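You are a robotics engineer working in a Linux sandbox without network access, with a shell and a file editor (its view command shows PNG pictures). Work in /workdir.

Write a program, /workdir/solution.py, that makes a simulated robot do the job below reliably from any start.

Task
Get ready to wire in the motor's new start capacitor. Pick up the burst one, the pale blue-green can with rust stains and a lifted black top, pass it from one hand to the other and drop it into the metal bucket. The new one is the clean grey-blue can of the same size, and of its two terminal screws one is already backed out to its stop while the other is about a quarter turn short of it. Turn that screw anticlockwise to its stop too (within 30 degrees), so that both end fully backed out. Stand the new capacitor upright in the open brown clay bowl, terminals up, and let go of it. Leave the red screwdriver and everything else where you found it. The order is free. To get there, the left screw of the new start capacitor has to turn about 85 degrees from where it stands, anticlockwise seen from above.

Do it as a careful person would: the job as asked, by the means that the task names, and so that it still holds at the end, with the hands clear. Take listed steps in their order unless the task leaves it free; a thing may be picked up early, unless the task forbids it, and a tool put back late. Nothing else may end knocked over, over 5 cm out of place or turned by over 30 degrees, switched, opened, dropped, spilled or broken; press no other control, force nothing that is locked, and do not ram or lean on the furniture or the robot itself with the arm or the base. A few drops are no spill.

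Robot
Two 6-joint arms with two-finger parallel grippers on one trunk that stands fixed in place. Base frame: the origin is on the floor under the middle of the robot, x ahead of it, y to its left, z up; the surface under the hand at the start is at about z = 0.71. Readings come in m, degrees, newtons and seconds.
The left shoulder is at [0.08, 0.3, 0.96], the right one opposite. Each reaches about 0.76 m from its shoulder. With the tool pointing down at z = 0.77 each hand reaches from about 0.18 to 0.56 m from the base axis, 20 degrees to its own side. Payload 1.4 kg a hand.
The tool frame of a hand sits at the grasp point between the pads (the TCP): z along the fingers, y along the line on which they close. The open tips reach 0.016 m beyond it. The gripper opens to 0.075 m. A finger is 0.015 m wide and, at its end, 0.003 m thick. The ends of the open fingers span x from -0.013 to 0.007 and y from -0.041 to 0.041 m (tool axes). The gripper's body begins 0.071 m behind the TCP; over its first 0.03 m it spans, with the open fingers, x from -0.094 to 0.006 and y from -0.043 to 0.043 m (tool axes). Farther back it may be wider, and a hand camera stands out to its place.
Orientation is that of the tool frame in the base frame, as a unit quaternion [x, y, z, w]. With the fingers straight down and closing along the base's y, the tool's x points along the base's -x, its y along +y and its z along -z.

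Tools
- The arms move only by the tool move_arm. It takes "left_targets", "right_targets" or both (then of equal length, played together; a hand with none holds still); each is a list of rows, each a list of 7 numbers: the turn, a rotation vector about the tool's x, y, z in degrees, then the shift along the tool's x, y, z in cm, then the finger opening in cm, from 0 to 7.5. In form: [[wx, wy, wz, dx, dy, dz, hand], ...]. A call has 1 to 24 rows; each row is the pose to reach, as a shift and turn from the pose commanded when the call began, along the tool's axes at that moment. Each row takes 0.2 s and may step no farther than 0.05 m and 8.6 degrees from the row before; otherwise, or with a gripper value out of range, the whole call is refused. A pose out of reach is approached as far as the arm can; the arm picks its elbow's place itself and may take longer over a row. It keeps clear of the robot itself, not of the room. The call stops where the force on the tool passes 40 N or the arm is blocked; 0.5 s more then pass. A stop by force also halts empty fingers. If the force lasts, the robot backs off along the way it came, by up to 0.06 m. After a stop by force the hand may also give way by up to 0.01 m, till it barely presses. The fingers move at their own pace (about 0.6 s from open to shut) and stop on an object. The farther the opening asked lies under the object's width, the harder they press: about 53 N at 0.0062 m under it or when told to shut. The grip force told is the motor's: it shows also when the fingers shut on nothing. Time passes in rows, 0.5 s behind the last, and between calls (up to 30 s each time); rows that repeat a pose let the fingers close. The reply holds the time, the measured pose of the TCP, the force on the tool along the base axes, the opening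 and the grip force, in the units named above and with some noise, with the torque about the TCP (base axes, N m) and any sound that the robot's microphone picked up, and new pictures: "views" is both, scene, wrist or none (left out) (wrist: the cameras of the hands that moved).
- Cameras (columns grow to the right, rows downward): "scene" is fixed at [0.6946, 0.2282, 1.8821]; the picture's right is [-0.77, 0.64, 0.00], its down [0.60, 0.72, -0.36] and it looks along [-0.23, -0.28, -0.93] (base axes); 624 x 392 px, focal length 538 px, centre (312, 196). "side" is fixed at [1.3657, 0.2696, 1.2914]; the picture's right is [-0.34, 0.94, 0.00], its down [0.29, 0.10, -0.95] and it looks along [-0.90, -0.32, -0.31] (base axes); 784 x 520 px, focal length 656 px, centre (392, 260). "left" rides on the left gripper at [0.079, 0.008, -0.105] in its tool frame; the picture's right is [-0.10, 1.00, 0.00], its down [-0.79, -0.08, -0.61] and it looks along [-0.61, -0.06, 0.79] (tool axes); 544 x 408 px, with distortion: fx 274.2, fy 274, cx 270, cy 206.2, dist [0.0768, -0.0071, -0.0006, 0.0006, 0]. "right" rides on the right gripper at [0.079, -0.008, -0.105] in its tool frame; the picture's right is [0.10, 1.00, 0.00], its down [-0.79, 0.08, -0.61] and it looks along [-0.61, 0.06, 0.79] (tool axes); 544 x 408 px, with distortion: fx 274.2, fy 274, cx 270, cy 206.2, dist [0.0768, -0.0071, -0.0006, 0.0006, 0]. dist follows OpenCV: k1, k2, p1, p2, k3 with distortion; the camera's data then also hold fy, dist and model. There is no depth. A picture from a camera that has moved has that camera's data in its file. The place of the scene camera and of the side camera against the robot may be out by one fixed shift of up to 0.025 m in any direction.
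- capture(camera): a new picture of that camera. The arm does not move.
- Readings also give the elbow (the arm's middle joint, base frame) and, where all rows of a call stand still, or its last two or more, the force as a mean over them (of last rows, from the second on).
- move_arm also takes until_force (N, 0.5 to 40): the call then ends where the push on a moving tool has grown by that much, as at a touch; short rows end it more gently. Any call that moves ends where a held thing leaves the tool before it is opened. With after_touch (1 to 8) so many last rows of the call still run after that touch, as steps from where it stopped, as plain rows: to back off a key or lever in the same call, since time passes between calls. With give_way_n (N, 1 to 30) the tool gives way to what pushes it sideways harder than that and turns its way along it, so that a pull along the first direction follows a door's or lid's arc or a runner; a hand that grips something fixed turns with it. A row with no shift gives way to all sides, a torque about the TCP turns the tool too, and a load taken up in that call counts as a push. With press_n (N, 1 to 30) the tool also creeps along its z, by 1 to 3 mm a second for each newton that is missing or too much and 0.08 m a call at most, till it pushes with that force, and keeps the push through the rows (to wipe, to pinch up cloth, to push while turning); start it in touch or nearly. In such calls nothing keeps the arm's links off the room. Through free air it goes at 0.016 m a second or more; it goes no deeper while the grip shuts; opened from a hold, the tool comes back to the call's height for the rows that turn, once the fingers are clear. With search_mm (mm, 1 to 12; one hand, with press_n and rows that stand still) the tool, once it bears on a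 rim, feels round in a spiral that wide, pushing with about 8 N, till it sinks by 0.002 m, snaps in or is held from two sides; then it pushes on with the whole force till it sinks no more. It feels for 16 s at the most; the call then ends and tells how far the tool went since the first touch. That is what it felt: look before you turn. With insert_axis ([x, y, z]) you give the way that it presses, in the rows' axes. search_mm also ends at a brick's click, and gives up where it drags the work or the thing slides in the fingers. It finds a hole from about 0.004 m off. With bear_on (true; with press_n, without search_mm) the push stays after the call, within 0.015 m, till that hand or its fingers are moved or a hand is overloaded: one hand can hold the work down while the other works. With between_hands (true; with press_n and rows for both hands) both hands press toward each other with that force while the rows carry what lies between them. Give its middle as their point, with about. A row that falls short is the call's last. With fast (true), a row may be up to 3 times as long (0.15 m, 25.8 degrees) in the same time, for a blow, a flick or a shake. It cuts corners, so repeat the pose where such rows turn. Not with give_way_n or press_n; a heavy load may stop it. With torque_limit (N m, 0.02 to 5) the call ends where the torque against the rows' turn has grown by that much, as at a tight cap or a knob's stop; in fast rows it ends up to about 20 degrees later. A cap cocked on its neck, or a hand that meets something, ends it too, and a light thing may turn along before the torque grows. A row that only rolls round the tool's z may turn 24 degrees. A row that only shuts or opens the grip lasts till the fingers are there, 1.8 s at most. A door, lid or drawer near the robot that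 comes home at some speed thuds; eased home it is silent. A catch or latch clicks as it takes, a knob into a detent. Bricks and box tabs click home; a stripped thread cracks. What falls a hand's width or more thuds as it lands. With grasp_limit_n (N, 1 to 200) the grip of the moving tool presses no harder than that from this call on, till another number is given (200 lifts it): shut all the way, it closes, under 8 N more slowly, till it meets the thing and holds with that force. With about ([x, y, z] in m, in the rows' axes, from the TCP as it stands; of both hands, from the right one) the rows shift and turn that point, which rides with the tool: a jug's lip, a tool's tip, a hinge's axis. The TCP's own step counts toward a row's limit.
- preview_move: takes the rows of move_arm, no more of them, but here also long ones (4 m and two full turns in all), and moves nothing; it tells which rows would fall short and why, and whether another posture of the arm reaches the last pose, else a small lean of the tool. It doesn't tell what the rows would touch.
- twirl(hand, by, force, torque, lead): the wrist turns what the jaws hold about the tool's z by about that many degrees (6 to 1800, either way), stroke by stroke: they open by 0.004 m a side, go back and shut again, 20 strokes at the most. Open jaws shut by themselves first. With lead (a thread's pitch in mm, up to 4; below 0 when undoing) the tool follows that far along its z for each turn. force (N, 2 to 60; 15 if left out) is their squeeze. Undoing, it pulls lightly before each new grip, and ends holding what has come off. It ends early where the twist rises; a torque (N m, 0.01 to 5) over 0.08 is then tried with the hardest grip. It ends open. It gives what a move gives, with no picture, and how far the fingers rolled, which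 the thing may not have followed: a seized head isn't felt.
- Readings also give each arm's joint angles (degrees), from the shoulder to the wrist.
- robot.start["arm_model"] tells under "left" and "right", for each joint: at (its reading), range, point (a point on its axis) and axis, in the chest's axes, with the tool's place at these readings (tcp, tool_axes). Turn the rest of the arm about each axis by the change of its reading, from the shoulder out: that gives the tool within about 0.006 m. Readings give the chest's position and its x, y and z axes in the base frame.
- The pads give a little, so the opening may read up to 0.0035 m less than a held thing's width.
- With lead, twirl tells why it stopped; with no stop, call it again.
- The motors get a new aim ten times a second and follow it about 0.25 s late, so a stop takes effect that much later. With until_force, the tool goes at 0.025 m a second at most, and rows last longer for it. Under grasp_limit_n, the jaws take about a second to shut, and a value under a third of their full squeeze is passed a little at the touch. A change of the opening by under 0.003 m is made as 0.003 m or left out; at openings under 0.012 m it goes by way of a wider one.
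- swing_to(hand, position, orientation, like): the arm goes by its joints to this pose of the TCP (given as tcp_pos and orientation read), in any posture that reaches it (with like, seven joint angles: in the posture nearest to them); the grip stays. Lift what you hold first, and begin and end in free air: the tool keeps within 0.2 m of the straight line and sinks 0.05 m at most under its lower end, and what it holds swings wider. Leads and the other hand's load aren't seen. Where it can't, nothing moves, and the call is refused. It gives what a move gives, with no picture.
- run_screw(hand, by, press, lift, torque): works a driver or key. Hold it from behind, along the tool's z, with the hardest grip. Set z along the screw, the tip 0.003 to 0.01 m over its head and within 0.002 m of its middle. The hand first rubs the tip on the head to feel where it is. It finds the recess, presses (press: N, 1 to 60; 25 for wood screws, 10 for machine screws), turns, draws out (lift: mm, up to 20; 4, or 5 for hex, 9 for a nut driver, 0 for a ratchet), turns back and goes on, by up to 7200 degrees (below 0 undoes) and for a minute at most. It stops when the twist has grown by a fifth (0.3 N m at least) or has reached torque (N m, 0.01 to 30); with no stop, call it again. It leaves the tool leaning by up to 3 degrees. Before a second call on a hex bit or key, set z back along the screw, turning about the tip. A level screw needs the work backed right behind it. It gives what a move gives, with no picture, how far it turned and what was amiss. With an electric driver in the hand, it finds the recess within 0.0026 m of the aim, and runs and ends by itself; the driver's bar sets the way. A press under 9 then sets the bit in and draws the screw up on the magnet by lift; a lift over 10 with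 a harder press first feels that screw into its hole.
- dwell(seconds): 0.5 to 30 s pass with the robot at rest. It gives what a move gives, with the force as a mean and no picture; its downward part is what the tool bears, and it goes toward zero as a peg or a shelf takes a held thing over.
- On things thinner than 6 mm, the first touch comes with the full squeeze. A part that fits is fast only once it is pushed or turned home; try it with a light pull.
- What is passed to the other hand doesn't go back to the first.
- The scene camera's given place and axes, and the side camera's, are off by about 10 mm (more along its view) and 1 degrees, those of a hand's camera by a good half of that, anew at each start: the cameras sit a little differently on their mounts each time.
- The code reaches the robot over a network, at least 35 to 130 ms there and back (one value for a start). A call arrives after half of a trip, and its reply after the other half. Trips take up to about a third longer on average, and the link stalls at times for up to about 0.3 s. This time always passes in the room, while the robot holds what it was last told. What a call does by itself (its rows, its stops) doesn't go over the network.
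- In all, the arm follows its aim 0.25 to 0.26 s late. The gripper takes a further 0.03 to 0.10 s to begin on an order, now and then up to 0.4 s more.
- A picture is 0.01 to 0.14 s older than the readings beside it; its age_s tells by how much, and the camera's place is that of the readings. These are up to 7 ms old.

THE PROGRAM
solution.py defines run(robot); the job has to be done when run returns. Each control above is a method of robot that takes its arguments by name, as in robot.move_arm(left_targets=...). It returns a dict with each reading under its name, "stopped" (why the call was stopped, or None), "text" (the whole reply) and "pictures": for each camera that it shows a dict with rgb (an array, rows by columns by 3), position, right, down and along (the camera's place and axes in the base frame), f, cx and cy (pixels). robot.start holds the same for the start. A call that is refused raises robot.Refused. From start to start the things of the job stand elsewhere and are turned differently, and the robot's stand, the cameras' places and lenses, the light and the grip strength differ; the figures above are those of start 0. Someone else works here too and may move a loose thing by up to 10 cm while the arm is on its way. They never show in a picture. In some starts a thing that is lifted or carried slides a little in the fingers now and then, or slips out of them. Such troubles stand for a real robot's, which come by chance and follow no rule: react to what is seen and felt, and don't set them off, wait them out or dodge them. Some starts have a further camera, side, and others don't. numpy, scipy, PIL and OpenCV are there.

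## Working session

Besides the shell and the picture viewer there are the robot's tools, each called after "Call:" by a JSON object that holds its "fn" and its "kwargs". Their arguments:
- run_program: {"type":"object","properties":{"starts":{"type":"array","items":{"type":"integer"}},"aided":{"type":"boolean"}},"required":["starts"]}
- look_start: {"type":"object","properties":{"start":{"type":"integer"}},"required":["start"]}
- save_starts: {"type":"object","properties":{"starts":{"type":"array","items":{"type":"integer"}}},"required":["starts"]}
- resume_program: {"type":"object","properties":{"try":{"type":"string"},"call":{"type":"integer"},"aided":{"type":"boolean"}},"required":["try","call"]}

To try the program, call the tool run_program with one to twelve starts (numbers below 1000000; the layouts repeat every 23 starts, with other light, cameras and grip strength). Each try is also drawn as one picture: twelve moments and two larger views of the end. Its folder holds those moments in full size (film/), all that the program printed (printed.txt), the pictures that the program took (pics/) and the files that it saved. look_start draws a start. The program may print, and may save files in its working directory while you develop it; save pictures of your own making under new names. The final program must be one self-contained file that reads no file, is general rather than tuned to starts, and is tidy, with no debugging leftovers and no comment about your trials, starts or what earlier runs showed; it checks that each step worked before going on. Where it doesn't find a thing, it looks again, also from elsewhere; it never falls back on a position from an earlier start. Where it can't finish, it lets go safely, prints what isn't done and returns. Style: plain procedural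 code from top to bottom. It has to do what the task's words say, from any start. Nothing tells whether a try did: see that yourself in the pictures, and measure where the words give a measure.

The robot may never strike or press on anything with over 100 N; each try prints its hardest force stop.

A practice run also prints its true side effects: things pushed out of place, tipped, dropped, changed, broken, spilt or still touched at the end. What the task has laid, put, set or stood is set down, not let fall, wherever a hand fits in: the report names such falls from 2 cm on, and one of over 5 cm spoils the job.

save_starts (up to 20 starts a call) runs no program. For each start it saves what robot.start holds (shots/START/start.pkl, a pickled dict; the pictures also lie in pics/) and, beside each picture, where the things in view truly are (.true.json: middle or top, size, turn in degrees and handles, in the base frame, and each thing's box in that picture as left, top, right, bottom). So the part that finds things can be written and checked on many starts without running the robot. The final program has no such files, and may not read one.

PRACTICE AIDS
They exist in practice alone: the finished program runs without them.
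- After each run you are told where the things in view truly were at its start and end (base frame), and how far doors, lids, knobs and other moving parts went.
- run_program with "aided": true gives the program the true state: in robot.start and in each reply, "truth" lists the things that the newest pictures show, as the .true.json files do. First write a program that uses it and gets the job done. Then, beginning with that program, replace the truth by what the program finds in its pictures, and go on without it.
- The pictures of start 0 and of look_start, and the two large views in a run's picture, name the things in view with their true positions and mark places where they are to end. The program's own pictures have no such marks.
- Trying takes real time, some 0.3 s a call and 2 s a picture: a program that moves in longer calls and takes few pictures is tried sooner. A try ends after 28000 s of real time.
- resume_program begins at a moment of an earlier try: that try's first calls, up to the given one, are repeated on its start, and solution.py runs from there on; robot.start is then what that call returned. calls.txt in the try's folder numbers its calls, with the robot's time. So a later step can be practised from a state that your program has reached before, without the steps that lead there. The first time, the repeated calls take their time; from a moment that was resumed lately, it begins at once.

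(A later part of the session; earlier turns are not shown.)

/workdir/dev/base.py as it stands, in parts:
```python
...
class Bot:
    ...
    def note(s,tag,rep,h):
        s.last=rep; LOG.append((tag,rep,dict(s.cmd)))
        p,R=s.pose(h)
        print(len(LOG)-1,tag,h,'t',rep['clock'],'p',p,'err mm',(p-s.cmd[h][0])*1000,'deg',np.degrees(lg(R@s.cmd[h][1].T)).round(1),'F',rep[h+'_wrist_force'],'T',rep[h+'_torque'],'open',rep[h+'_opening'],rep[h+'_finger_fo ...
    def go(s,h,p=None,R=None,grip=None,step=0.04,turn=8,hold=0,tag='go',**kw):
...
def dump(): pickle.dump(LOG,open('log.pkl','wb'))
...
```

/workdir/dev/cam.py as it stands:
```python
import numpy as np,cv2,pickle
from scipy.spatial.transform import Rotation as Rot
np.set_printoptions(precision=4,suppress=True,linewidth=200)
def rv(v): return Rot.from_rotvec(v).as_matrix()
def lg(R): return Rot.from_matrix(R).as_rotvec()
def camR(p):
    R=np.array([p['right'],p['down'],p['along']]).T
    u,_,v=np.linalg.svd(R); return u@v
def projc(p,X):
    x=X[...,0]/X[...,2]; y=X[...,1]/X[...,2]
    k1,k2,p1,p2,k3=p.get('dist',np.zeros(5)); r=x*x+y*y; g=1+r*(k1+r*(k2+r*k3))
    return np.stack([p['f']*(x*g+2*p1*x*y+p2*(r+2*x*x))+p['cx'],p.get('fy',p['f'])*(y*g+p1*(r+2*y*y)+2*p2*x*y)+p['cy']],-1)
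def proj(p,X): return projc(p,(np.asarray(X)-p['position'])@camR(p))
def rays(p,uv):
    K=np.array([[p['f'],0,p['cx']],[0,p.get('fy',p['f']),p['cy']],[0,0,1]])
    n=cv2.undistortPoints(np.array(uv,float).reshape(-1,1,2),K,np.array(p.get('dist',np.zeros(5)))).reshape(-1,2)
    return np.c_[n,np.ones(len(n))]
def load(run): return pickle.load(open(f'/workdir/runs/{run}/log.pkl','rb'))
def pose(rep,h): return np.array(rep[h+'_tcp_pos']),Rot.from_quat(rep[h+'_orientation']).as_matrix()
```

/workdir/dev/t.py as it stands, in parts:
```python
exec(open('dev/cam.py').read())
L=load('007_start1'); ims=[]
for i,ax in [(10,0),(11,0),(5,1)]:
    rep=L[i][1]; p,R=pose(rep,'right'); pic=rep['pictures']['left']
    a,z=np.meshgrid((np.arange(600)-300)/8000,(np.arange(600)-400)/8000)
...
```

View /workdir/dev/m1.png

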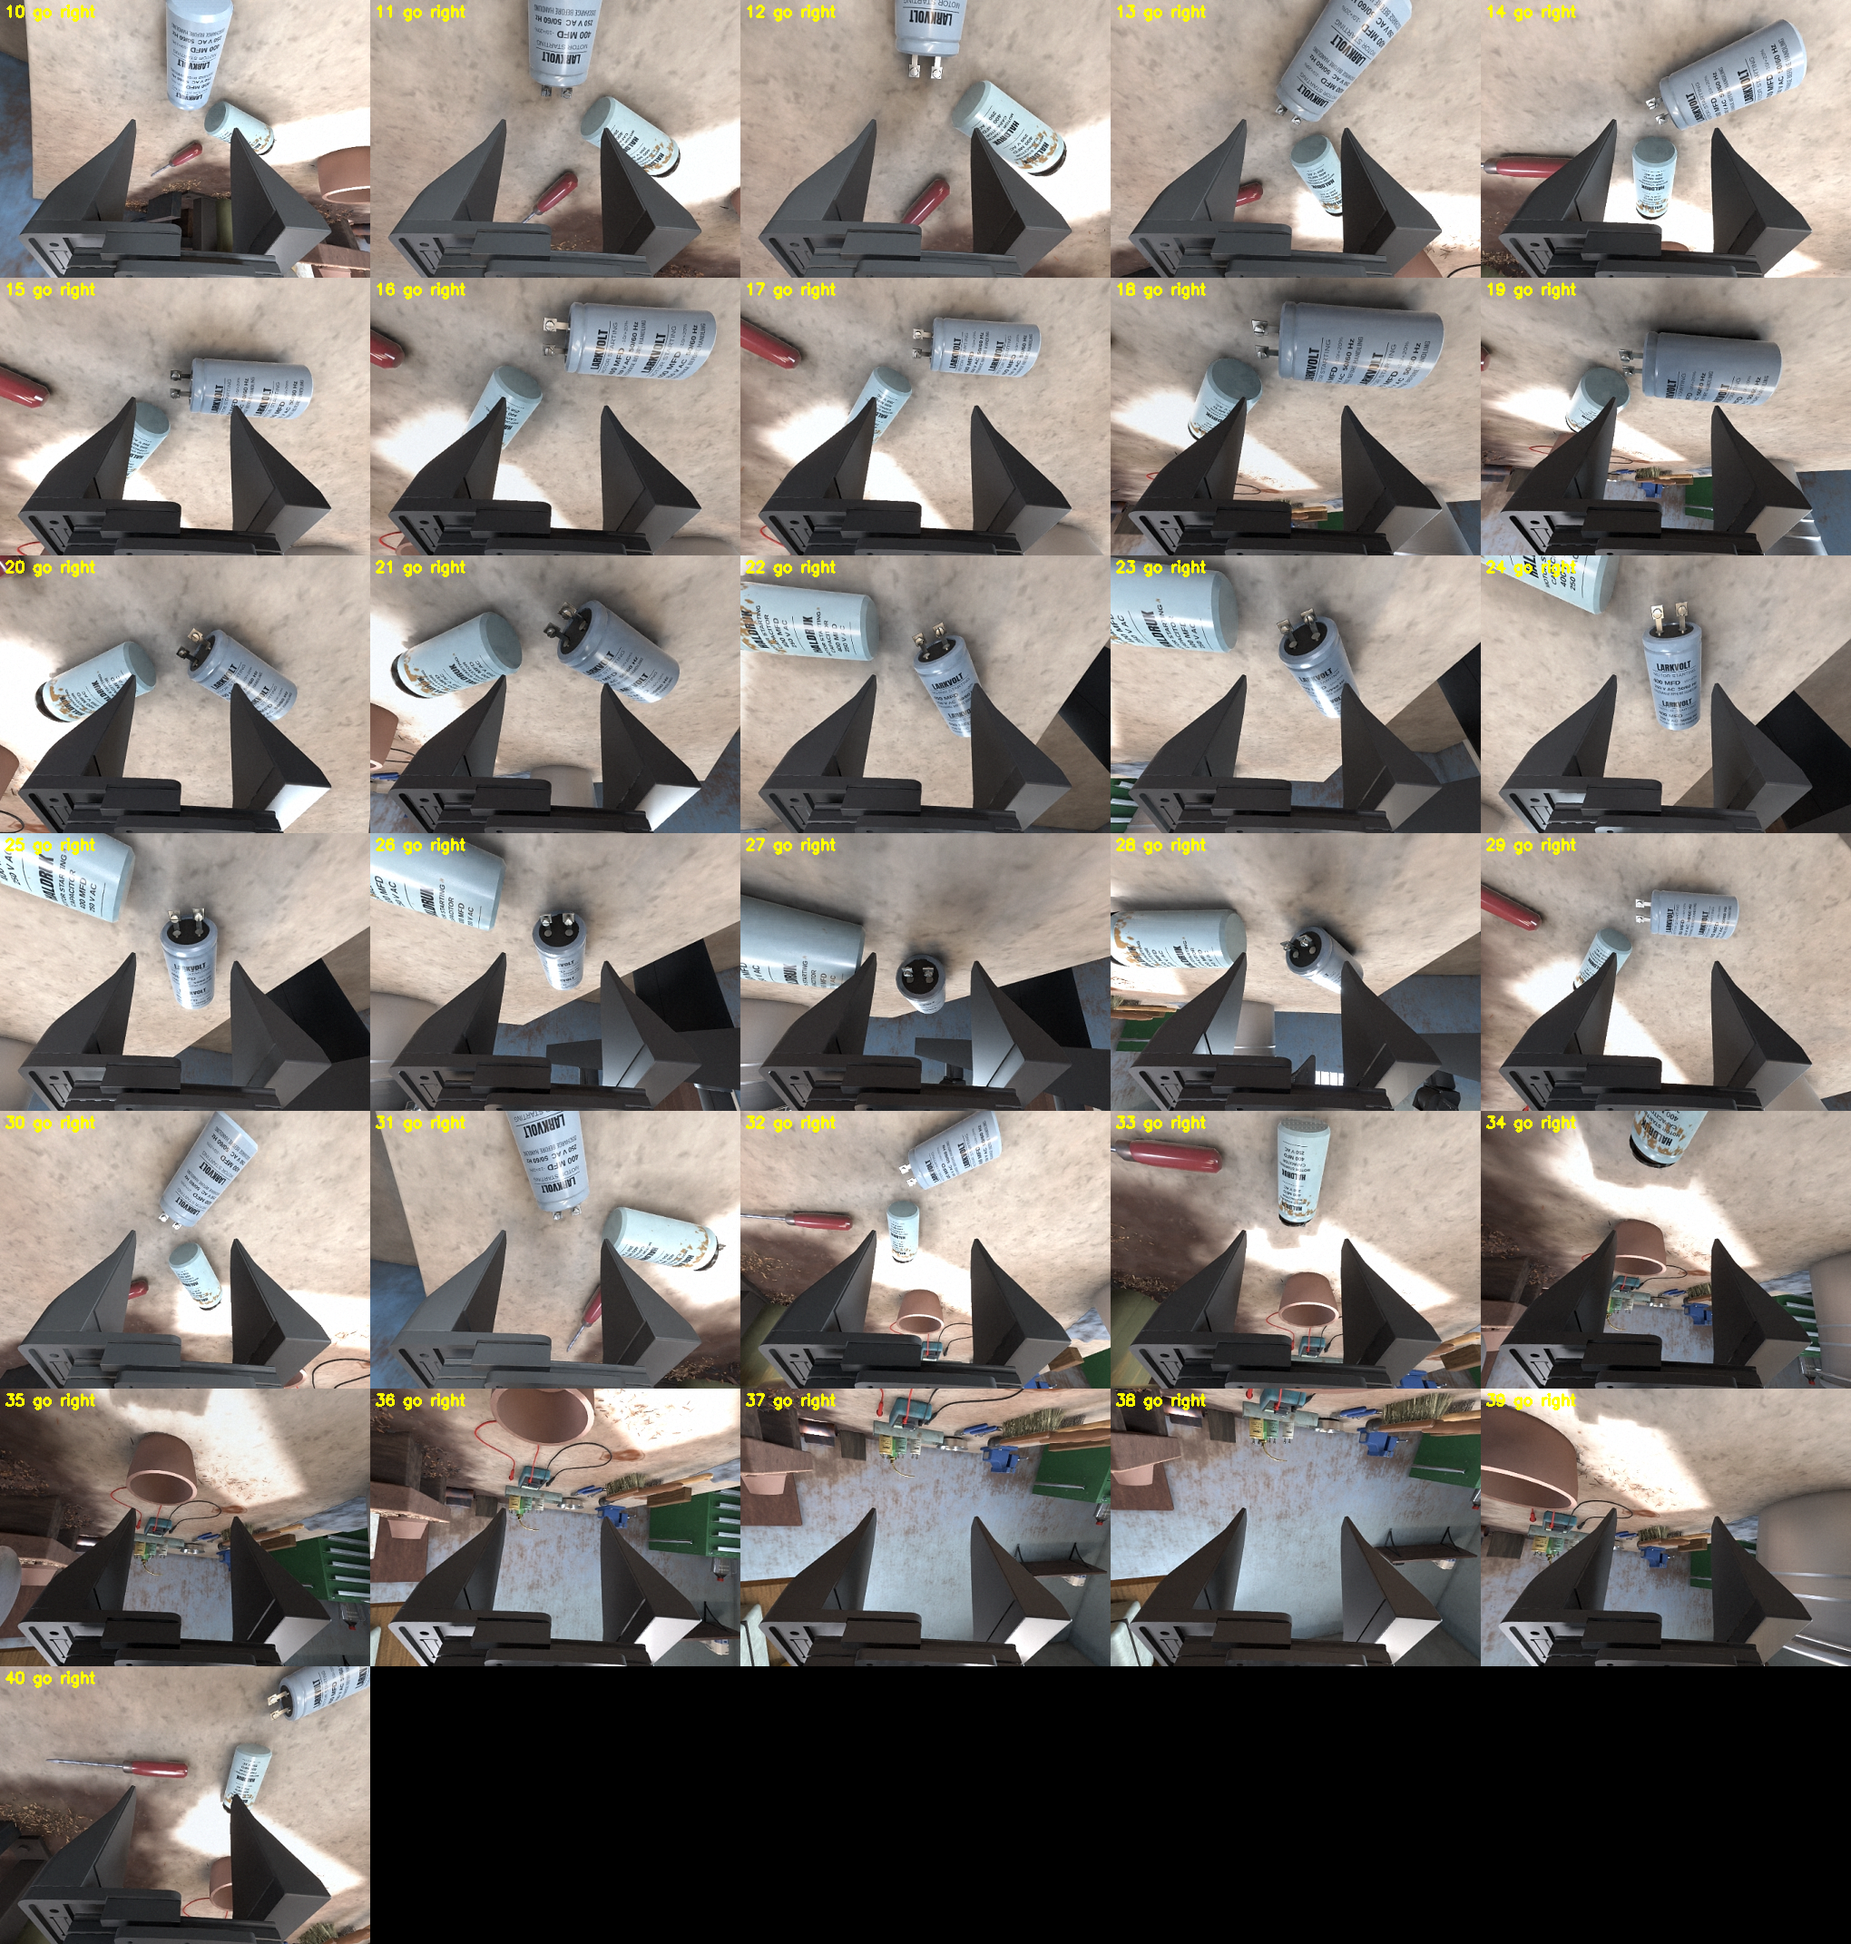

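```bash
cd /workdir; cat > dev/ba.py <<'E'
exec(open('dev/cam.py').read())
import sys
from scipy.optimize import least_squares
from scipy.sparse import lil_matrix
run=sys.argv[1]
L=load(run); V=[]
for i,e in enumerate(L):
    for h in ('right','left'):
        if h in e[1].get('pictures',{}): V.append((i,h,e[1]['pictures'][h]))
res=0.0008; X0,Y0=0.2,-0.55; W,H=900,1200
gx,gy=np.meshgrid(X0+np.arange(W)*res,Y0+np.arange(H)*res); G=np.stack([gx,gy,gx*0+0.71],-1)
sift=cv2.SIFT_create(contrastThreshold=0.01); F=[]
for i,h,p in V:
    C=(G-p['position'])@camR(p); uv=projc(p,C).astype(np.float32)
    d=G-p['position']; steep=-d[...,2]/np.linalg.norm(d,axis=-1)
    ok=(C[...,2]>0.01)&(np.abs(C[...,0]/C[...,2])<1.05)&(np.abs(C[...,1]/C[...,2])<0.8)&(steep>0.3)
    rgb=p['rgb'].astype(np.float32); g=rgb.mean(2)
    m=((rgb[...,0]>rgb[...,2]*1.0 if 0 else True)&(g>75)&(g<245))
    tb=np.median((rgb[...,0]/(rgb[...,2]+1))[:80]); m&=cv2.blur(rgb[...,0]/(rgb[...,2]+1),(5,5))>tb*0.88
    m=cv2.erode(m.astype(np.uint8),np.ones((13,13)),borderValue=0)
    M=cv2.remap(m,uv[...,0],uv[...,1],cv2.INTER_NEAREST)*ok
    I=cv2.remap(np.log(g+5),uv[...,0],uv[...,1],cv2.INTER_CUBIC); Mf=M.astype(np.float32)
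    I=(cv2.GaussianBlur(I,(0,0),1.0)-cv2.GaussianBlur(I*Mf,(0,0),10)/(cv2.GaussianBlur(Mf,(0,0),10)+1e-6))*Mf
    I8=np.clip(128+I*900,0,255).astype(np.uint8)
    k,de=sift.detectAndCompute(I8,cv2.erode(M.astype(np.uint8),np.ones((7,7))))
    pts=np.array([q.pt for q in k]).reshape(-1,2)-0.25
    P=np.c_[X0+pts[:,0]*res,Y0+pts[:,1]*res,np.full(len(pts),0.71)]
    F.append((P,de,rays(p,proj(p,P)) if len(P) else None))
pairs=[]; bf=cv2.BFMatcher()
for a in range(len(V)):
    for b in range(a):
        if len(F[a][0])<10 or len(F[b][0])<10: continue
        mm=[m[0] for m in bf.knnMatch(F[a][1],F[b][1],k=2) if m[0].distance<0.8*m[1].distance]
        mm=[m for m in mm if np.linalg.norm(F[a][0][m.queryIdx]-F[b][0][m.trainIdx])<0.06]
        if len(mm)<15: continue
        ia=np.array([m.queryIdx for m in mm]); ib=np.array([m.trainIdx for m in mm])
        Hm,inl=cv2.findHomography(F[a][0][ia,:2]*1000,F[b][0][ib,:2]*1000,cv2.RANSAC,1.0)
        if Hm is None or inl.sum()<14: continue
        s=np.random.permutation(np.nonzero(inl.ravel())[0])[:40]
        pairs.append((a,b,F[a][2][ia[s]],F[b][2][ib[s]]))
cnt=np.zeros(len(V),int)
for a,b,r,_ in pairs: cnt[a]+=len(r); cnt[b]+=len(r)
A=np.concatenate([np.full(len(p[2]),p[0]) for p in pairs]); B=np.concatenate([np.full(len(p[2]),p[1]) for p in pairs])
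RA=np.vstack([p[2] for p in pairs]); RB=np.vstack([p[3] for p in pairs])
R0=np.array([camR(v[2]) for v in V]); T0=np.array([v[2]['position'] for v in V])
def poses(x):
    x=x.reshape(-1,6); return Rot.from_rotvec(x[:,:3]).as_matrix()@R0,T0+x[:,3:]
def f(x):
    R,T=poses(x)
    def hit(I,r):
        d=np.einsum('nij,nj->ni',R[I],r); return T[I]+d*((0.71-T[I,2])/d[:,2])[:,None]
    def rep(I,X,r):
        c=np.einsum('nji,nj->ni',R[I],X-T[I]); return (c[:,:2]/c[:,2:]-r[:,:2])*274
    return np.r_[np.c_[rep(B,hit(A,RA),RB),rep(A,hit(B,RB),RA)].ravel(),(x.reshape(-1,6)*[3,3,3,30,30,30]).ravel()]
n=len(A); S=lil_matrix((4*n+6*len(V),6*len(V)),dtype=int)
for k in range(n): S[4*k:4*k+4,6*A[k]:6*A[k]+6]=1; S[4*k:4*k+4,6*B[k]:6*B[k]+6]=1
S[4*n:,:]=np.eye(6*len(V),dtype=int)
import scipy.sparse as sp
from scipy.optimize._numdiff import approx_derivative,group_columns
S=S.tocsr(); gr=group_columns(S); x=np.zeros(6*len(V))
for it in range(14):
    r=f(x); J=approx_derivative(f,x,method='2-point',sparsity=(S,gr),abs_step=1e-7)
    w=1/(1+(r/(20 if it<3 else 3 if it<6 else 0.8))**2); w[4*n:]=1
    Jw=sp.diags(w)@J; x-=np.linalg.solve((J.T@Jw).toarray(),Jw.T@r)
r=f(x); print('median px',np.median(np.abs(r[:4*n])),n)
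R,T=poses(x); out={}
for k,(i,h,p) in enumerate(V):
    tp,tR=pose(L[i][1],h) if 'clock' in L[i][1] else (np.zeros(3),np.eye(3))
    dR=R[k]@R0[k].T; tt=T[k]+dR@(tp-T0[k])
    print(i,h,cnt[k],'rot',np.degrees(lg(dR)).round(1),'in tool',np.degrees(tR.T@lg(dR)).round(1),'cam mm',((T[k]-T0[k])*1000).round(1),'tcp mm',((tt-tp)*1000).round(1),L[i][1].get(h+'_joint angles'))
    out[i,h]=(R[k],T[k],cnt[k])
pickle.dump(out,open(f'runs/{run}/ba.pkl','wb'))
E
time python3 dev/ba.py 008_start1
```

```text
median px 0.21776276686669094 28602
0 right 1332 rot [-0.3 -0.1 -0.9] in tool [ 0.3 -0.1  0.9] cam mm [-0.5  2.2  1.4] tcp mm [-0.2  0.3  1.4] [-0.3, 26.7, 0.0, 93.4, 59.8, 90.5, -0.2]
0 left 757 rot [ 2.3  1.2 -1.4] in tool [-2.3  1.2  1.4] cam mm [ 0.4 -7.   2.1] tcp mm [-1.9 -4.6  0.3] [0.3, 26.7, 0.0, 93.1, 59.9, 90.5, -0.3]
1 right 1593 rot [-0.3  0.  -0.9] in tool [0.4 0.  0.9] cam mm [-1.3  1.7  0.5] tcp mm [-1.2 -0.3  0.4] [14.9, 25.2, 0.0, 92.7, 53.8, 92.2, 14.6]
2 right 912 rot [-0.4  0.  -0.9] in tool [0.7 0.  0.7] cam mm [-0.5  1.6 -1. ] tcp mm [-0.4 -0.7 -1.1] [30.6, 49.5, 0.0, 68.7, 42.2, 100.5, 28.4]
3 right 582 rot [-0.4  0.1 -0.7] in tool [0.6 0.1 0.5] cam mm [-1.5  2.9 -0.9] tcp mm [-1.5  1.  -1.1] [29.9, 61.1, 0.0, 68.1, 31.4, 100.5, 27.9]
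4 right 724 rot [-0.4  0.1 -0.7] in tool [0.6 0.1 0.5] cam mm [-1.5  2.7 -0.8] tcp mm [-1.5  0.9 -1. ] [29.9, 61.1, 0.0, 68.1, 31.4, 100.5, 27.9]
5 right 1209 rot [-0.4  0.1 -0.7] in tool [0.7 0.1 0.5] cam mm [-1.6  2.9 -1.7] tcp mm [-1.7  1.  -2. ] [29.8, 54.6, 0.0, 60.8, 47.4, 100.5, 27.8]
6 right 1466 rot [-0.5 -0.5 -0.8] in tool [ 0.1 -0.7  0.9] cam mm [ 1.9  3.2 -2. ] tcp mm [ 1.2  1.7 -0.5] [31.9, 26.5, 0.0, 106.8, 48.9, 111.4, 91.7]
8 right 1409 rot [-0.5 -0.5 -0.9] in tool [ 0.1 -0.7  0.9] cam mm [ 2.6  2.4 -1.6] tcp mm [ 1.8  0.9 -0.2] [32.1, 38.2, 0.0, 112.7, 30.1, 111.4, 92.0]
9 right 1346 rot [-0.5 -0.5 -0.9] in tool [ 0.1 -0.7  0.9] cam mm [ 2.7  2.6 -1.5] tcp mm [ 1.8  1.  -0.1] [32.1, 38.2, 0.0, 112.7, 29.8, 111.5, 92.0]
10 right 1416 rot [-0.5 -0.6 -0.9] in tool [ 0.1 -0.7  0.9] cam mm [ 2.5  2.9 -1.7] tcp mm [ 1.7  1.4 -0.3] [32.2, 25.6, 0.0, 107.4, 48.7, 111.5, 92.2]
11 right 1388 rot [-0.7 -0.1 -0.8] in tool [ 0.2 -0.6  0.8] cam mm [1.6 5.1 0.5] tcp mm [0.9 3.3 1.4] [10.2, 33.1, 0.0, 105.4, 41.0, 90.7, 70.7]
12 right 1291 rot [-0.7  0.  -0.7] in tool [ 0.2 -0.6  0.8] cam mm [2.5 5.9 1. ] tcp mm [1.9 4.  1.7] [2.6, 40.6, 0.0, 97.3, 45.7, 81.9, 62.5]
13 right 1422 rot [-0.6 -0.1 -1. ] in tool [ 0.5 -0.4  1. ] cam mm [0.7 3.1 0.7] tcp mm [0.2 0.7 1.1] [15.1, 36.9, 0.0, 100.7, 42.8, 90.1, 45.8]
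14 right 1523 rot [-0.6 -0.1 -1. ] in tool [ 0.6 -0.1  1. ] cam mm [-0.1  1.4  1.2] tcp mm [ 0.2 -1.2  1.4] [17.7, 38.8, 0.0, 98.2, 42.4, 90.3, 18.3]
15 right 1428 rot [-0.6 -0.2 -1. ] in tool [0.6 0.1 1. ] cam mm [-0.6 -0.8  1.6] tcp mm [ 0.5 -3.   1.3] [20.9, 39.4, 0.0, 97.1, 43.1, 90.3, -8.6]
16 right 1430 rot [-0.6 -0.2 -1. ] in tool [0.6 0.1 1. ] cam mm [-0.2 -0.6  1.6] tcp mm [ 0.9 -2.9  1.3] [21.7, 46.6, 0.0, 83.4, 49.2, 90.3, -8.2]
17 right 1511 rot [-0.6 -0.2 -0.9] in tool [0.6 0.1 0.9] cam mm [-0.3 -0.2  1.3] tcp mm [ 0.8 -2.3  1.1] [21.6, 41.3, 0.0, 83.2, 56.3, 90.3, -8.3]
18 right 1364 rot [-0.4  0.1 -1.1] in tool [0.7 0.4 0.9] cam mm [-1.3 -1.6  0.3] tcp mm [-0.3 -3.9 -0.4] [23.5, 30.3, 0.0, 114.2, 15.9, 88.6, -6.1]
19 right 1244 rot [-0.2  0.2 -0.7] in tool [0.4 0.3 0.6] cam mm [-1.6 -1.  -0.5] tcp mm [-1.  -2.5 -1.2] [22.8, 20.4, 0.0, 133.7, -3.9, 87.1, -6.4]
20 right 1508 rot [-0.4 -0.1 -1. ] in tool [0.3 0.3 1. ] cam mm [ 0.4 -2.8  1.7] tcp mm [ 1.9 -4.2  1.2] [23.8, 40.8, 0.0, 94.4, 44.3, 90.2, -35.7]
21 right 1400 rot [-0.5  0.3 -0.7] in tool [0.2 0.6 0.7] cam mm [-0.4 -1.8  0.7] tcp mm [ 0.4 -3.1 -0.4] [19.8, 31.5, 0.0, 111.6, 21.7, 78.1, -38.3]
22 right 1525 rot [-0.5 -0.1 -1. ] in tool [0.1 0.5 1. ] cam mm [ 1.8 -4.1  1.9] tcp mm [ 3.4 -4.9  1.2] [28.3, 37.3, 0.0, 100.8, 41.3, 90.3, -61.1]
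23 right 1421 rot [-0.8  0.3 -0.7] in tool [-0.1  0.8  0.8] cam mm [ 1.2 -2.8  0.9] tcp mm [ 2.1 -3.7 -0.5] [20.4, 31.8, 0.0, 110.5, 30.8, 72.1, -68.1]
24 right 1520 rot [-0.5 -0.2 -1. ] in tool [0.  0.6 1. ] cam mm [ 3.2 -4.7  2. ] tcp mm [ 4.8 -5.   1.3] [32.6, 33.6, 0.0, 107.5, 38.2, 90.3, -76.7]
25 right 1599 rot [-0.8  0.2 -0.7] in tool [-0.2  0.7  0.8] cam mm [ 3.2 -2.9  1.2] tcp mm [ 4.1 -3.5  0. ] [21.3, 32.2, 0.0, 109.5, 37.7, 75.9, -88.4]
26 right 1545 rot [-0.8  0.3 -0.7] in tool [-0.2  0.6  0.9] cam mm [ 3.5 -2.6  0.6] tcp mm [ 4.4 -2.8 -0.6] [11.1, 33.7, 0.0, 107.0, 43.4, 61.4, -99.7]
27 right 718 rot [-0.8  0.5 -0.5] in tool [-0.3  0.6  0.8] cam mm [ 4.6 -2.3  0.4] tcp mm [ 5.2 -2.5 -0.9] [3.9, 42.7, 0.0, 103.4, 44.8, 57.3, -109.1]
28 right 1059 rot [-0.5  0.7 -0.8] in tool [-0.1  0.6  1. ] cam mm [ 1.1 -3.5 -0.2] tcp mm [ 2.3 -4.1 -1.4] [5.5, 28.4, 0.0, 122.5, 18.3, 56.5, -71.2]
29 right 1595 rot [-0.5 -0.2 -1. ] in tool [0.6 0.1 0.9] cam mm [-0.7 -0.7  1.7] tcp mm [ 0.5 -2.7  1.6] [24.2, 31.6, 0.0, 92.3, 55.6, 90.3, -5.6]
30 right 1471 rot [-0.7 -0.1 -0.7] in tool [ 0.5 -0.4  0.7] cam mm [-0.4  4.2  0.4] tcp mm [-0.6  2.1  0.9] [18.3, 31.5, 0.0, 98.8, 50.0, 90.4, 48.0]
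31 right 1193 rot [-0.7 -0.  -0.6] in tool [ 0.1 -0.7  0.6] cam mm [ 2.6  5.5 -0.1] tcp mm [1.7 3.9 0.9] [11.6, 28.0, 0.0, 112.3, 40.0, 90.5, 91.4]
32 right 1604 rot [-0.4 -0.1 -1. ] in tool [ 0.6 -0.1  1. ] cam mm [-1.4  1.4  0.3] tcp mm [-1.1 -1.   0.4] [22.4, 21.2, 0.0, 99.3, 51.0, 94.1, 22.8]
33 right 1485 rot [-0.4 -0.  -0.8] in tool [ 0.5 -0.   0.7] cam mm [-1.1  3.5  0.7] tcp mm [-1.   1.5  0.7] [12.9, 43.8, 0.0, 71.7, 54.0, 93.1, 13.0]
34 right 1347 rot [-0.   0.4 -1. ] in tool [0.4 0.4 0.9] cam mm [-1.   0.6 -0.9] tcp mm [-0.6 -1.4 -1.7] [13.4, 39.1, 0.0, 85.3, 26.1, 87.5, -5.7]
35 right 493 rot [ 0.1  0.3 -1. ] in tool [0.4 0.3 0.9] cam mm [-0.8  1.2 -1.4] tcp mm [-0.4 -0.7 -2. ] [14.5, 42.7, 0.0, 67.4, 33.6, 90.0, -0.5]
36 right 0 rot [0. 0. 0.] in tool [0. 0. 0.] cam mm [0. 0. 0.] tcp mm [0. 0. 0.] [12.7, 50.3, 0.0, 56.9, 22.5, 89.0, -1.6]
37 right 0 rot [0. 0. 0.] in tool [0. 0. 0.] cam mm [0. 0. 0.] tcp mm [0. 0. 0.] [10.8, 59.6, 0.0, 58.8, -8.3, 86.5, -1.8]
38 right 0 rot [0. 0. 0.] in tool [0. 0. 0.] cam mm [0. 0. 0.] tcp mm [0. 0. 0.] [10.4, 63.6, 0.0, 61.4, -21.1, 86.2, -1.6]
39 right 806 rot [-0.1  0.5 -0.8] in tool [0.4 0.5 0.7] cam mm [-1.1  1.1 -2.5] tcp mm [-0.4 -0.5 -3.7] [24.4, 52.6, 0.0, 65.4, 22.5, 86.8, -4.4]
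40 right 1518 rot [-0.3 -0.  -0.8] in tool [ 0.3 -0.   0.8] cam mm [-0.   3.2  1.4] tcp mm [0.1 1.5 1.4] [0.1, 37.8, 0.0, 73.0, 69.8, 89.9, 0.2]
41 left 1321 rot [ 3.   0.3 -0.8] in tool [-2.6  1.3  1.3] cam mm [-2.2 -5.3  1.5] tcp mm [-3.2 -1.7 -0.9] [18.5, 13.2, 0.0, 107.9, 49.5, 89.7, -0.9]
42 left 1574 rot [ 3.3 -0.5 -0.7] in tool [-2.7  1.7  1.2] cam mm [-3.4 -4.5  2. ] tcp mm [-3.3 -0.  -1.1] [30.8, 29.7, 0.0, 88.4, 51.4, 88.8, -8.7]
43 left 1663 rot [ 3.4 -1.2 -0.3] in tool [-2.8  1.8  1.4] cam mm [-3.4 -2.9  0.4] tcp mm [-2.3  1.  -3.5] [42.8, 32.2, 0.0, 91.6, 35.8, 87.8, -7.1]
44 left 1407 rot [ 3.3 -1.1  0.8] in tool [-2.7  1.8  1.5] cam mm [-2.3 -1.6 -2.9] tcp mm [-0.4  0.8 -7.4] [46.9, 25.6, 0.0, 114.6, -4.4, 87.7, -2.5]
45 left 511 rot [ 3.  -1.1  1.1] in tool [-2.1  2.4  1. ] cam mm [-5.7 -1.3 -3.3] tcp mm [-3.2 -0.5 -9.2] [41.3, 21.4, 0.0, 119.1, -10.8, 67.2, -17.5]
46 left 1574 rot [ 3.4 -0.8 -0.4] in tool [-3.   0.4  1.8] cam mm [-1.5 -6.5 -2. ] tcp mm [-1.  -3.5 -3.3] [41.4, 32.8, 0.0, 85.4, 37.6, 98.5, 19.0]/workdir/dev/ba.py:14: RuntimeWarning: overflow encountered in cast
  C=(G-p['position'])@camR(p); uv=projc(p,C).astype(np.float32)

real	3m16.404s
user	5m36.601s
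sys	0m4.359s
```

```bash
cd /workdir; time python3 dev/ba.py 008_start8 | cut -c1-110
```

```text
median px 0.24165403488975834 25631
0 right 1103 rot [-0.8 -2.3  2.4] in tool [ 0.8 -2.3 -2.4] cam mm [-4.7 -3.2 -1.8] tcp mm [-0.9 -1.2  1.4] [0.
0 left 645 rot [-1.2  1.4  0.4] in tool [ 1.2  1.4 -0.4] cam mm [10.3  2.1 -4.6] tcp mm [ 7.7  0.4 -6.4] [-0.3
1 right 1314 rot [-0.5 -2.2  2.2] in tool [ 0.1 -2.2 -2.3] cam mm [-4.3 -2.6 -1.7] tcp mm [-1.3  0.4  1.9] [15
2 right 721 rot [-0.6 -2.1  2.1] in tool [-0.3 -2.1 -2.2] cam mm [-4.3 -1.7 -2.3] tcp mm [-2.3  1.9  1.8] [30.
3 right 504 rot [-0.7 -2.1  2.3] in tool [-0.2 -2.1 -2.3] cam mm [-5.  -1.2 -2.1] tcp mm [-3.   2.6  2. ] [29.
4 right 579 rot [-0.7 -2.1  2.2] in tool [-0.2 -2.1 -2.3] cam mm [-5.1 -1.1 -2. ] tcp mm [-3.1  2.5  2. ] [29.
5 right 815 rot [-0.6 -2.   2.3] in tool [-0.2 -2.  -2.3] cam mm [-5.3 -0.9 -2.6] tcp mm [-3.2  2.8  1.2] [29.
6 right 1263 rot [ 0.2 -1.8  2.3] in tool [-2.4 -0.8 -1.5] cam mm [-7.   4.3 -0.7] tcp mm [-1.1  7.2  1. ] [32
8 right 1247 rot [ 0.1 -1.8  2.3] in tool [-2.4 -0.8 -1.5] cam mm [-6.9  3.7 -0.3] tcp mm [-0.9  6.6  1.6] [32
9 right 1141 rot [ 0.1 -1.9  2.4] in tool [-2.4 -0.9 -1.6] cam mm [-6.9  4.3 -0.4] tcp mm [-0.9  7.1  1.6] [32
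10 right 1272 rot [ 0.2 -1.9  2.5] in tool [-2.5 -0.8 -1.7] cam mm [-8.3  5.6 -0.7] tcp mm [-2.   8.7  1.2] [3
11 right 1304 rot [-0.4 -2.6  2.5] in tool [-2.1 -1.6 -2.5] cam mm [-8.2  2.7 -0.5] tcp mm [-0.7  4.3  2.2] [1
12 right 1223 rot [-0.6 -3.   2.6] in tool [-1.9 -2.  -2.9] cam mm [-9.   2.6 -1.3] tcp mm [-0.9  3.3  1.4] [3
13 right 1344 rot [-0.1 -2.5  2.4] in tool [-1.1 -2.2 -2.4] cam mm [-6.6 -0.9 -2.1] tcp mm [-0.9  1.9  1.2] [1
14 right 1270 rot [-0.2 -2.5  2.3] in tool [ 0.1 -2.5 -2.3] cam mm [-3.9 -3.2 -2. ] tcp mm [ 0.2 -0.2  1.5] [1
15 right 1390 rot [-0.2 -2.4  2.3] in tool [ 1.3 -2.  -2.3] cam mm [-0.8 -3.3 -1.3] tcp mm [ 1.6 -1.   1.3] [2
16 right 1216 rot [-0.2 -2.4  2.3] in tool [ 1.3 -1.9 -2.3] cam mm [-0.7 -3.3 -1.5] tcp mm [ 1.6 -1.   1.1] [2
17 right 1441 rot [-0.2 -2.3  2.4] in tool [ 1.4 -1.9 -2.4] cam mm [-0.9 -3.1 -1.9] tcp mm [ 1.4 -0.8  0.6] [2
18 right 1221 rot [-0.9 -2.6  2. ] in tool [ 1.3 -1.8 -2.5] cam mm [-0.3 -3.2  0.1] tcp mm [ 0.7 -1.2  3.3] [2
19 right 947 rot [-1.2 -2.7  2. ] in tool [ 1.1 -1.8 -2.9] cam mm [-0.4 -2.6  1. ] tcp mm [-0.3 -0.1  4.5] [24
20 right 1333 rot [-0.2 -2.4  2.3] in tool [ 2.1 -1.  -2.3] cam mm [ 2.4 -2.   0.9] tcp mm [ 3.8 -1.   2.1] [2
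21 right 1230 rot [-0.9 -2.9  2.3] in tool [ 2.1 -0.7 -3.1] cam mm [ 3.1 -1.8  2. ] tcp mm [ 2.9 -1.   3. ] [2
22 right 1438 rot [-0.2 -2.5  2.3] in tool [ 2.4  0.1 -2.3] cam mm [4.3 0.8 3.4] tcp mm [5.6 0.2 2.9] [29.5, 3
23 right 1413 rot [-0.7 -3.2  2.3] in tool [ 2.3  0.7 -3.3] cam mm [5.8 0.9 3.9] tcp mm [ 5.5 -0.3  2.2] [21.7
24 right 1513 rot [-0.1 -2.6  2.3] in tool [ 2.4  0.9 -2.3] cam mm [4.7 3.5 4.9] tcp mm [6.6 2.1 3.4] [34.0, 3
25 right 1512 rot [-0.5 -3.2  2.5] in tool [ 2.1  1.6 -3.1] cam mm [6.6 3.3 5.7] tcp mm [7.2 0.8 2.6] [22.7, 3
26 right 1442 rot [-0.7 -3.8  2.3] in tool [ 1.8  1.9 -3.6] cam mm [8.1 1.5 5.2] tcp mm [ 7.4 -1.1  0.7] [12.3
27 right 304 rot [-0.8 -3.9  2.5] in tool [ 1.3  2.1 -4. ] cam mm [8.6 2.  4.6] tcp mm [ 6.5 -0.8 -0.5] [5.8, 
28 right 676 rot [-1.4 -3.6  1.9] in tool [ 2.   0.7 -3.7] cam mm [ 6.4 -3.2  3.7] tcp mm [ 4.9 -3.8  1.6] [7.
29 right 1480 rot [-0.  -2.6  2.4] in tool [ 1.3 -2.2 -2.4] cam mm [-1.6 -2.9 -1.4] tcp mm [ 1.1 -0.2  1.5] [2
30 right 1497 rot [-0.1 -2.5  2.7] in tool [-1.2 -2.2 -2.6] cam mm [-7.6  0.3 -2.3] tcp mm [-1.7  3.7  1.1] [1
31 right 1159 rot [-0.3 -2.7  2.7] in tool [-2.6 -0.8 -2.7] cam mm [-8.7  5.8  0.6] tcp mm [-0.2  6.5  2.3] [1
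32 right 1524 rot [-0.3 -2.3  2.2] in tool [-0.1 -2.3 -2.2] cam mm [-4.3 -1.7 -2. ] tcp mm [-1.   1.5  1.8] [2
33 right 1405 rot [-0.8 -2.2  2.3] in tool [ 0.4 -2.3 -2.4] cam mm [-4.9 -1.7 -1.7] tcp mm [-1.9  1.1  2.1] [1
34 right 1122 rot [-1.5 -2.4  1.6] in tool [ 1.2 -1.8 -2.5] cam mm [-2.4 -3.9 -0.4] tcp mm [-1.6 -2.1  3. ] [1
35 right 317 rot [-1.6 -2.4  1.5] in tool [ 0.8 -1.9 -2.4] cam mm [-3.1 -3.7 -0.3] tcp mm [-2.7 -1.6  3.5] [14
36 right 0 rot [0. 0. 0.] in tool [0. 0. 0.] cam mm [0. 0. 0.] tcp mm [ 0. -0.  0.] [12.3, 50.5, 0.0, 56.7, 22
37 right 0 rot [0. 0. 0.] in tool [0. 0. 0.] cam mm [0. 0. 0.] tcp mm [0. 0. 0.] [10.5, 59.0, 0.0, 60.0, -9.3,
38 right 0 rot [0. 0. 0.] in tool [0. 0. 0.] cam mm [0. 0. 0.] tcp mm [ 0. -0.  0.] [10.2, 64.1, 0.0, 61.3, -2
39 right 558 rot [-1.3 -2.6  1.6] in tool [ 0.9 -1.6 -2.8] cam mm [-1.2 -3.3 -1. ] tcp mm [-2.  -1.   2.1] [24
40 right 1441 rot [-0.8 -2.2  2.3] in tool [ 0.8 -2.2 -2.3] cam mm [-5.  -3.5 -2. ] tcp mm [-1.4 -1.6  1. ] [-
41 left 1138 rot [-0.3  2.1  0.2] in tool [ 1.   1.9 -0.3] cam mm [10.6  2.3 -4.6] tcp mm [ 7.4  2.  -7.5] [18
42 left 1602 rot [0.4 2.2 0.2] in tool [ 1.   1.9 -0.4] cam mm [11.1  2.4 -5.8] tcp mm [ 7.8  3.2 -8.9] [30.7,
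43 left 1658 rot [ 1.1  2.1 -0.2] in tool [ 0.9  2.2 -0.1] cam mm [11.8  2.5 -6.8] tcp mm [  8.8   3.7 -10.9] 
44 left 1353 rot [ 1.6  1.9 -0.6] in tool [0.8 2.5 0.1] cam mm [12.9  3.7 -6.9] tcp mm [ 11.    3.5 -12.4] [46
45 left 574 rot [ 1.5  2.  -0.9] in tool [ 1.5  2.1 -0.6] cam mm [ 9.2 -0.6 -6.4] tcp mm [  7.2  -1.2 -11. ] [
46 left 1613 rot [ 1.1  2.2 -0.6] in tool [0.  2.4 0.6] cam mm [11.5  4.3 -6.3] tcp mm [  8.6   4.5 -11.1] [41
real	3m15.135s
user	5m33.274s
sys	0m3.363s
```

```bash
cd /workdir; cat > dev/canfit.py <<'E'
exec(open('dev/cam.py').read())
from scipy.optimize import least_squares
from scipy.ndimage import map_coordinates
run='008_start1'; L=load(run); BA=pickle.load(open(f'runs/{run}/ba.pkl','rb'))
def P(i):
    p=dict(L[i][1]['pictures']['right']); R,T,_=BA[i,'right']
    p.update(position=T,right=R[:,0],down=R[:,1],along=R[:,2]); return p
ids=[10,11,13,14,15,16,17,24,29,30,31,32,18]
pics={i:P(i) for i in range(10,33)}
def frame(x):
    R=rv([0,0,x[3]])@rv([0,x[4],0]); return np.array(x[:3]),R
us=np.arange(-0.065,0.065,0.00025); th=np.radians(np.arange(-90,90.1,0.6))
def unwrap(p,x,img,r=None):
    c,R=frame(x); r=x[5]
    U,Tt=np.meshgrid(us,th); n=np.stack([0*U,np.sin(Tt),np.cos(Tt)],-1)
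    X=c+(n*r+np.stack([U,0*U,0*U],-1))@R.T; d=p['position']-X; d/=np.linalg.norm(d,axis=-1)[...,None]
    uv=proj(p,X).astype(np.float32); face=((n@R.T)*d).sum(-1)
    ok=(face>0.35)&(uv[...,0]>2)&(uv[...,0]<541)&(uv[...,1]>2)&(uv[...,1]<172)
    return map_coordinates(img,[uv[...,1],uv[...,0]],order=1),ok,face
x=np.array([0.376,-0.143,0.7347,np.radians(-60),0,0.025])
if __name__=='__main__':
  for sig in [4,2,1,0.5]:
    G={}
    for i in ids:
        g=np.log(pics[i]['rgb'].astype(np.float32).mean(2)+10); G[i]=cv2.GaussianBlur(g,(0,0),sig)-cv2.GaussianBlur(g,(0,0),sig*3+2)
    c0,R0=frame(x)
    M=np.array([unwrap(pics[i],x,G[i])[1]&(us>-0.052)&(us<0.025) for i in ids])[:,::3,::3]
    def full(y): return np.r_[c0+R0@[0,y[0],y[1]],x[3]+y[2]*20,x[4]+y[3]*20,x[5]+y[4]]
    def f(y):
        T=np.array([unwrap(pics[i],full(y),G[i])[0][::3,::3] for i in ids])*M
        m=T.sum(0)/np.maximum(M.sum(0),1); return ((T-m)*M).ravel()
    r=least_squares(f,np.zeros(5),x_scale=1e-3,diff_step=None,max_nfev=12); x=full(r.x); print(sig,x,np.degrees(x[3:5]),r.cost)
  np.save('dev/canx.npy',x)
  ims=[]
  for i in [15,16,17,24,14,11]:
    T,ok,_=unwrap(pics[i],x,pics[i]['rgb'].astype(np.float32).mean(2)); ims.append(T*ok)
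  cv2.imwrite('dev/m1.png',np.vstack([np.hstack(ims[:3]),np.hstack(ims[3:])]))
E
time python3 dev/canfit.py
```

```text
4 [ 0.3787 -0.1414  0.7351 -1.0472  0.0004  0.0249] [-59.9994   0.0217] 76.31861821096311
2 [ 0.3787 -0.1414  0.7348 -1.0471  0.0009  0.0252] [-59.9929   0.0544] 77.64420607711895
1 [ 0.3788 -0.1414  0.7348 -1.047   0.001   0.0252] [-59.989   0.059] 91.7325036144758
0.5 [ 0.3788 -0.1414  0.7348 -1.047   0.0012  0.0252] [-59.9892   0.07  ] 131.65573849499518[ WARN:0@156.287] global loadsave.cpp:1063 imwrite_ Unsupported depth image for selected encoder is fallbacked to CV_8U.

real	2m36.715s
user	2m42.649s
sys	0m3.554s
```

View /workdir/dev/m1.png

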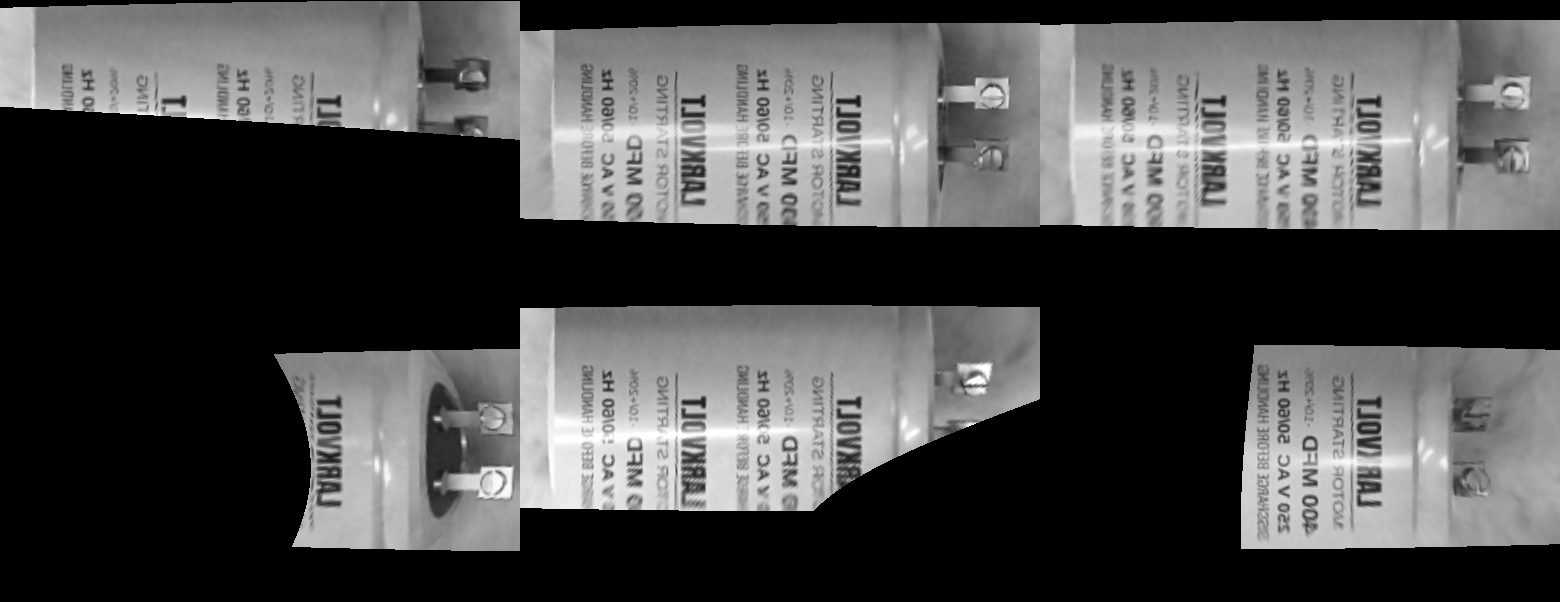

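```bash
cd /workdir; cat > dev/t.py <<'E'
__name__='x'
exec(open('dev/canfit.py').read())
x=np.load('dev/canx.npy'); c,R=frame(x)
def rect(i,o,a,b,S=12000,n=600,txt=''):
    p=pics[i]; A,B=np.meshgrid((np.arange(n)-n/2)/S,-(np.arange(n)-n/2)/S)
    X=c+(np.array(o)+A[...,None]*np.array(a)+B[...,None]*np.array(b))@R.T
    uv=proj(p,X).astype(np.float32); im=cv2.remap(p['rgb'][:,:,::-1].copy(),uv[...,0],uv[...,1],cv2.INTER_LANCZOS4)
    for k in range(-5,6):
        for j in range(-5,6): cv2.circle(im,(n//2+int(k*S*0.005),n//2+int(j*S*0.005)),2 if k and j else 3,(0,255,0) if k and j else (0,0,255),-1)
    cv2.putText(im,f'{i} o={o} {txt} cam={((p["position"]-c)@R).round(3)}',(5,18),0,0.5,(0,255,255),1)
    return im
def perp(i):
    d=(pics[i]['position']-c)@R; d[0]=0; d/=np.linalg.norm(d); return np.cross(d,[1,0,0])
ims=[rect(16,[0.05,0,0.001],[1,0,0],[0,1,0]),rect(24,[0.05,0,0.001],[1,0,0],[0,1,0]),rect(12,[0.05,0,0.001],[1,0,0],[0,1,0]),
 rect(19,[0.05,0.0095,0.0],[1,0,0],[0,0,1]),rect(27,[0.055,0,0],[0,1,0],[0,0,1]),rect(26,[0.04,0,0],[0,1,0],[0,0,1],10000),
 rect(16,[0.035,0,0],[1,0,0],perp(16),10000),rect(17,[-0.045,0,0],[1,0,0],perp(17),10000),rect(28,[0.04,0,0],[0,1,0],[0,0,1],10000)]
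cv2.imwrite('dev/m1.png',np.vstack([np.hstack(ims[k:k+3]) for k in (0,3,6)]))
E
python3 dev/t.py
```

```text
(no output)
```

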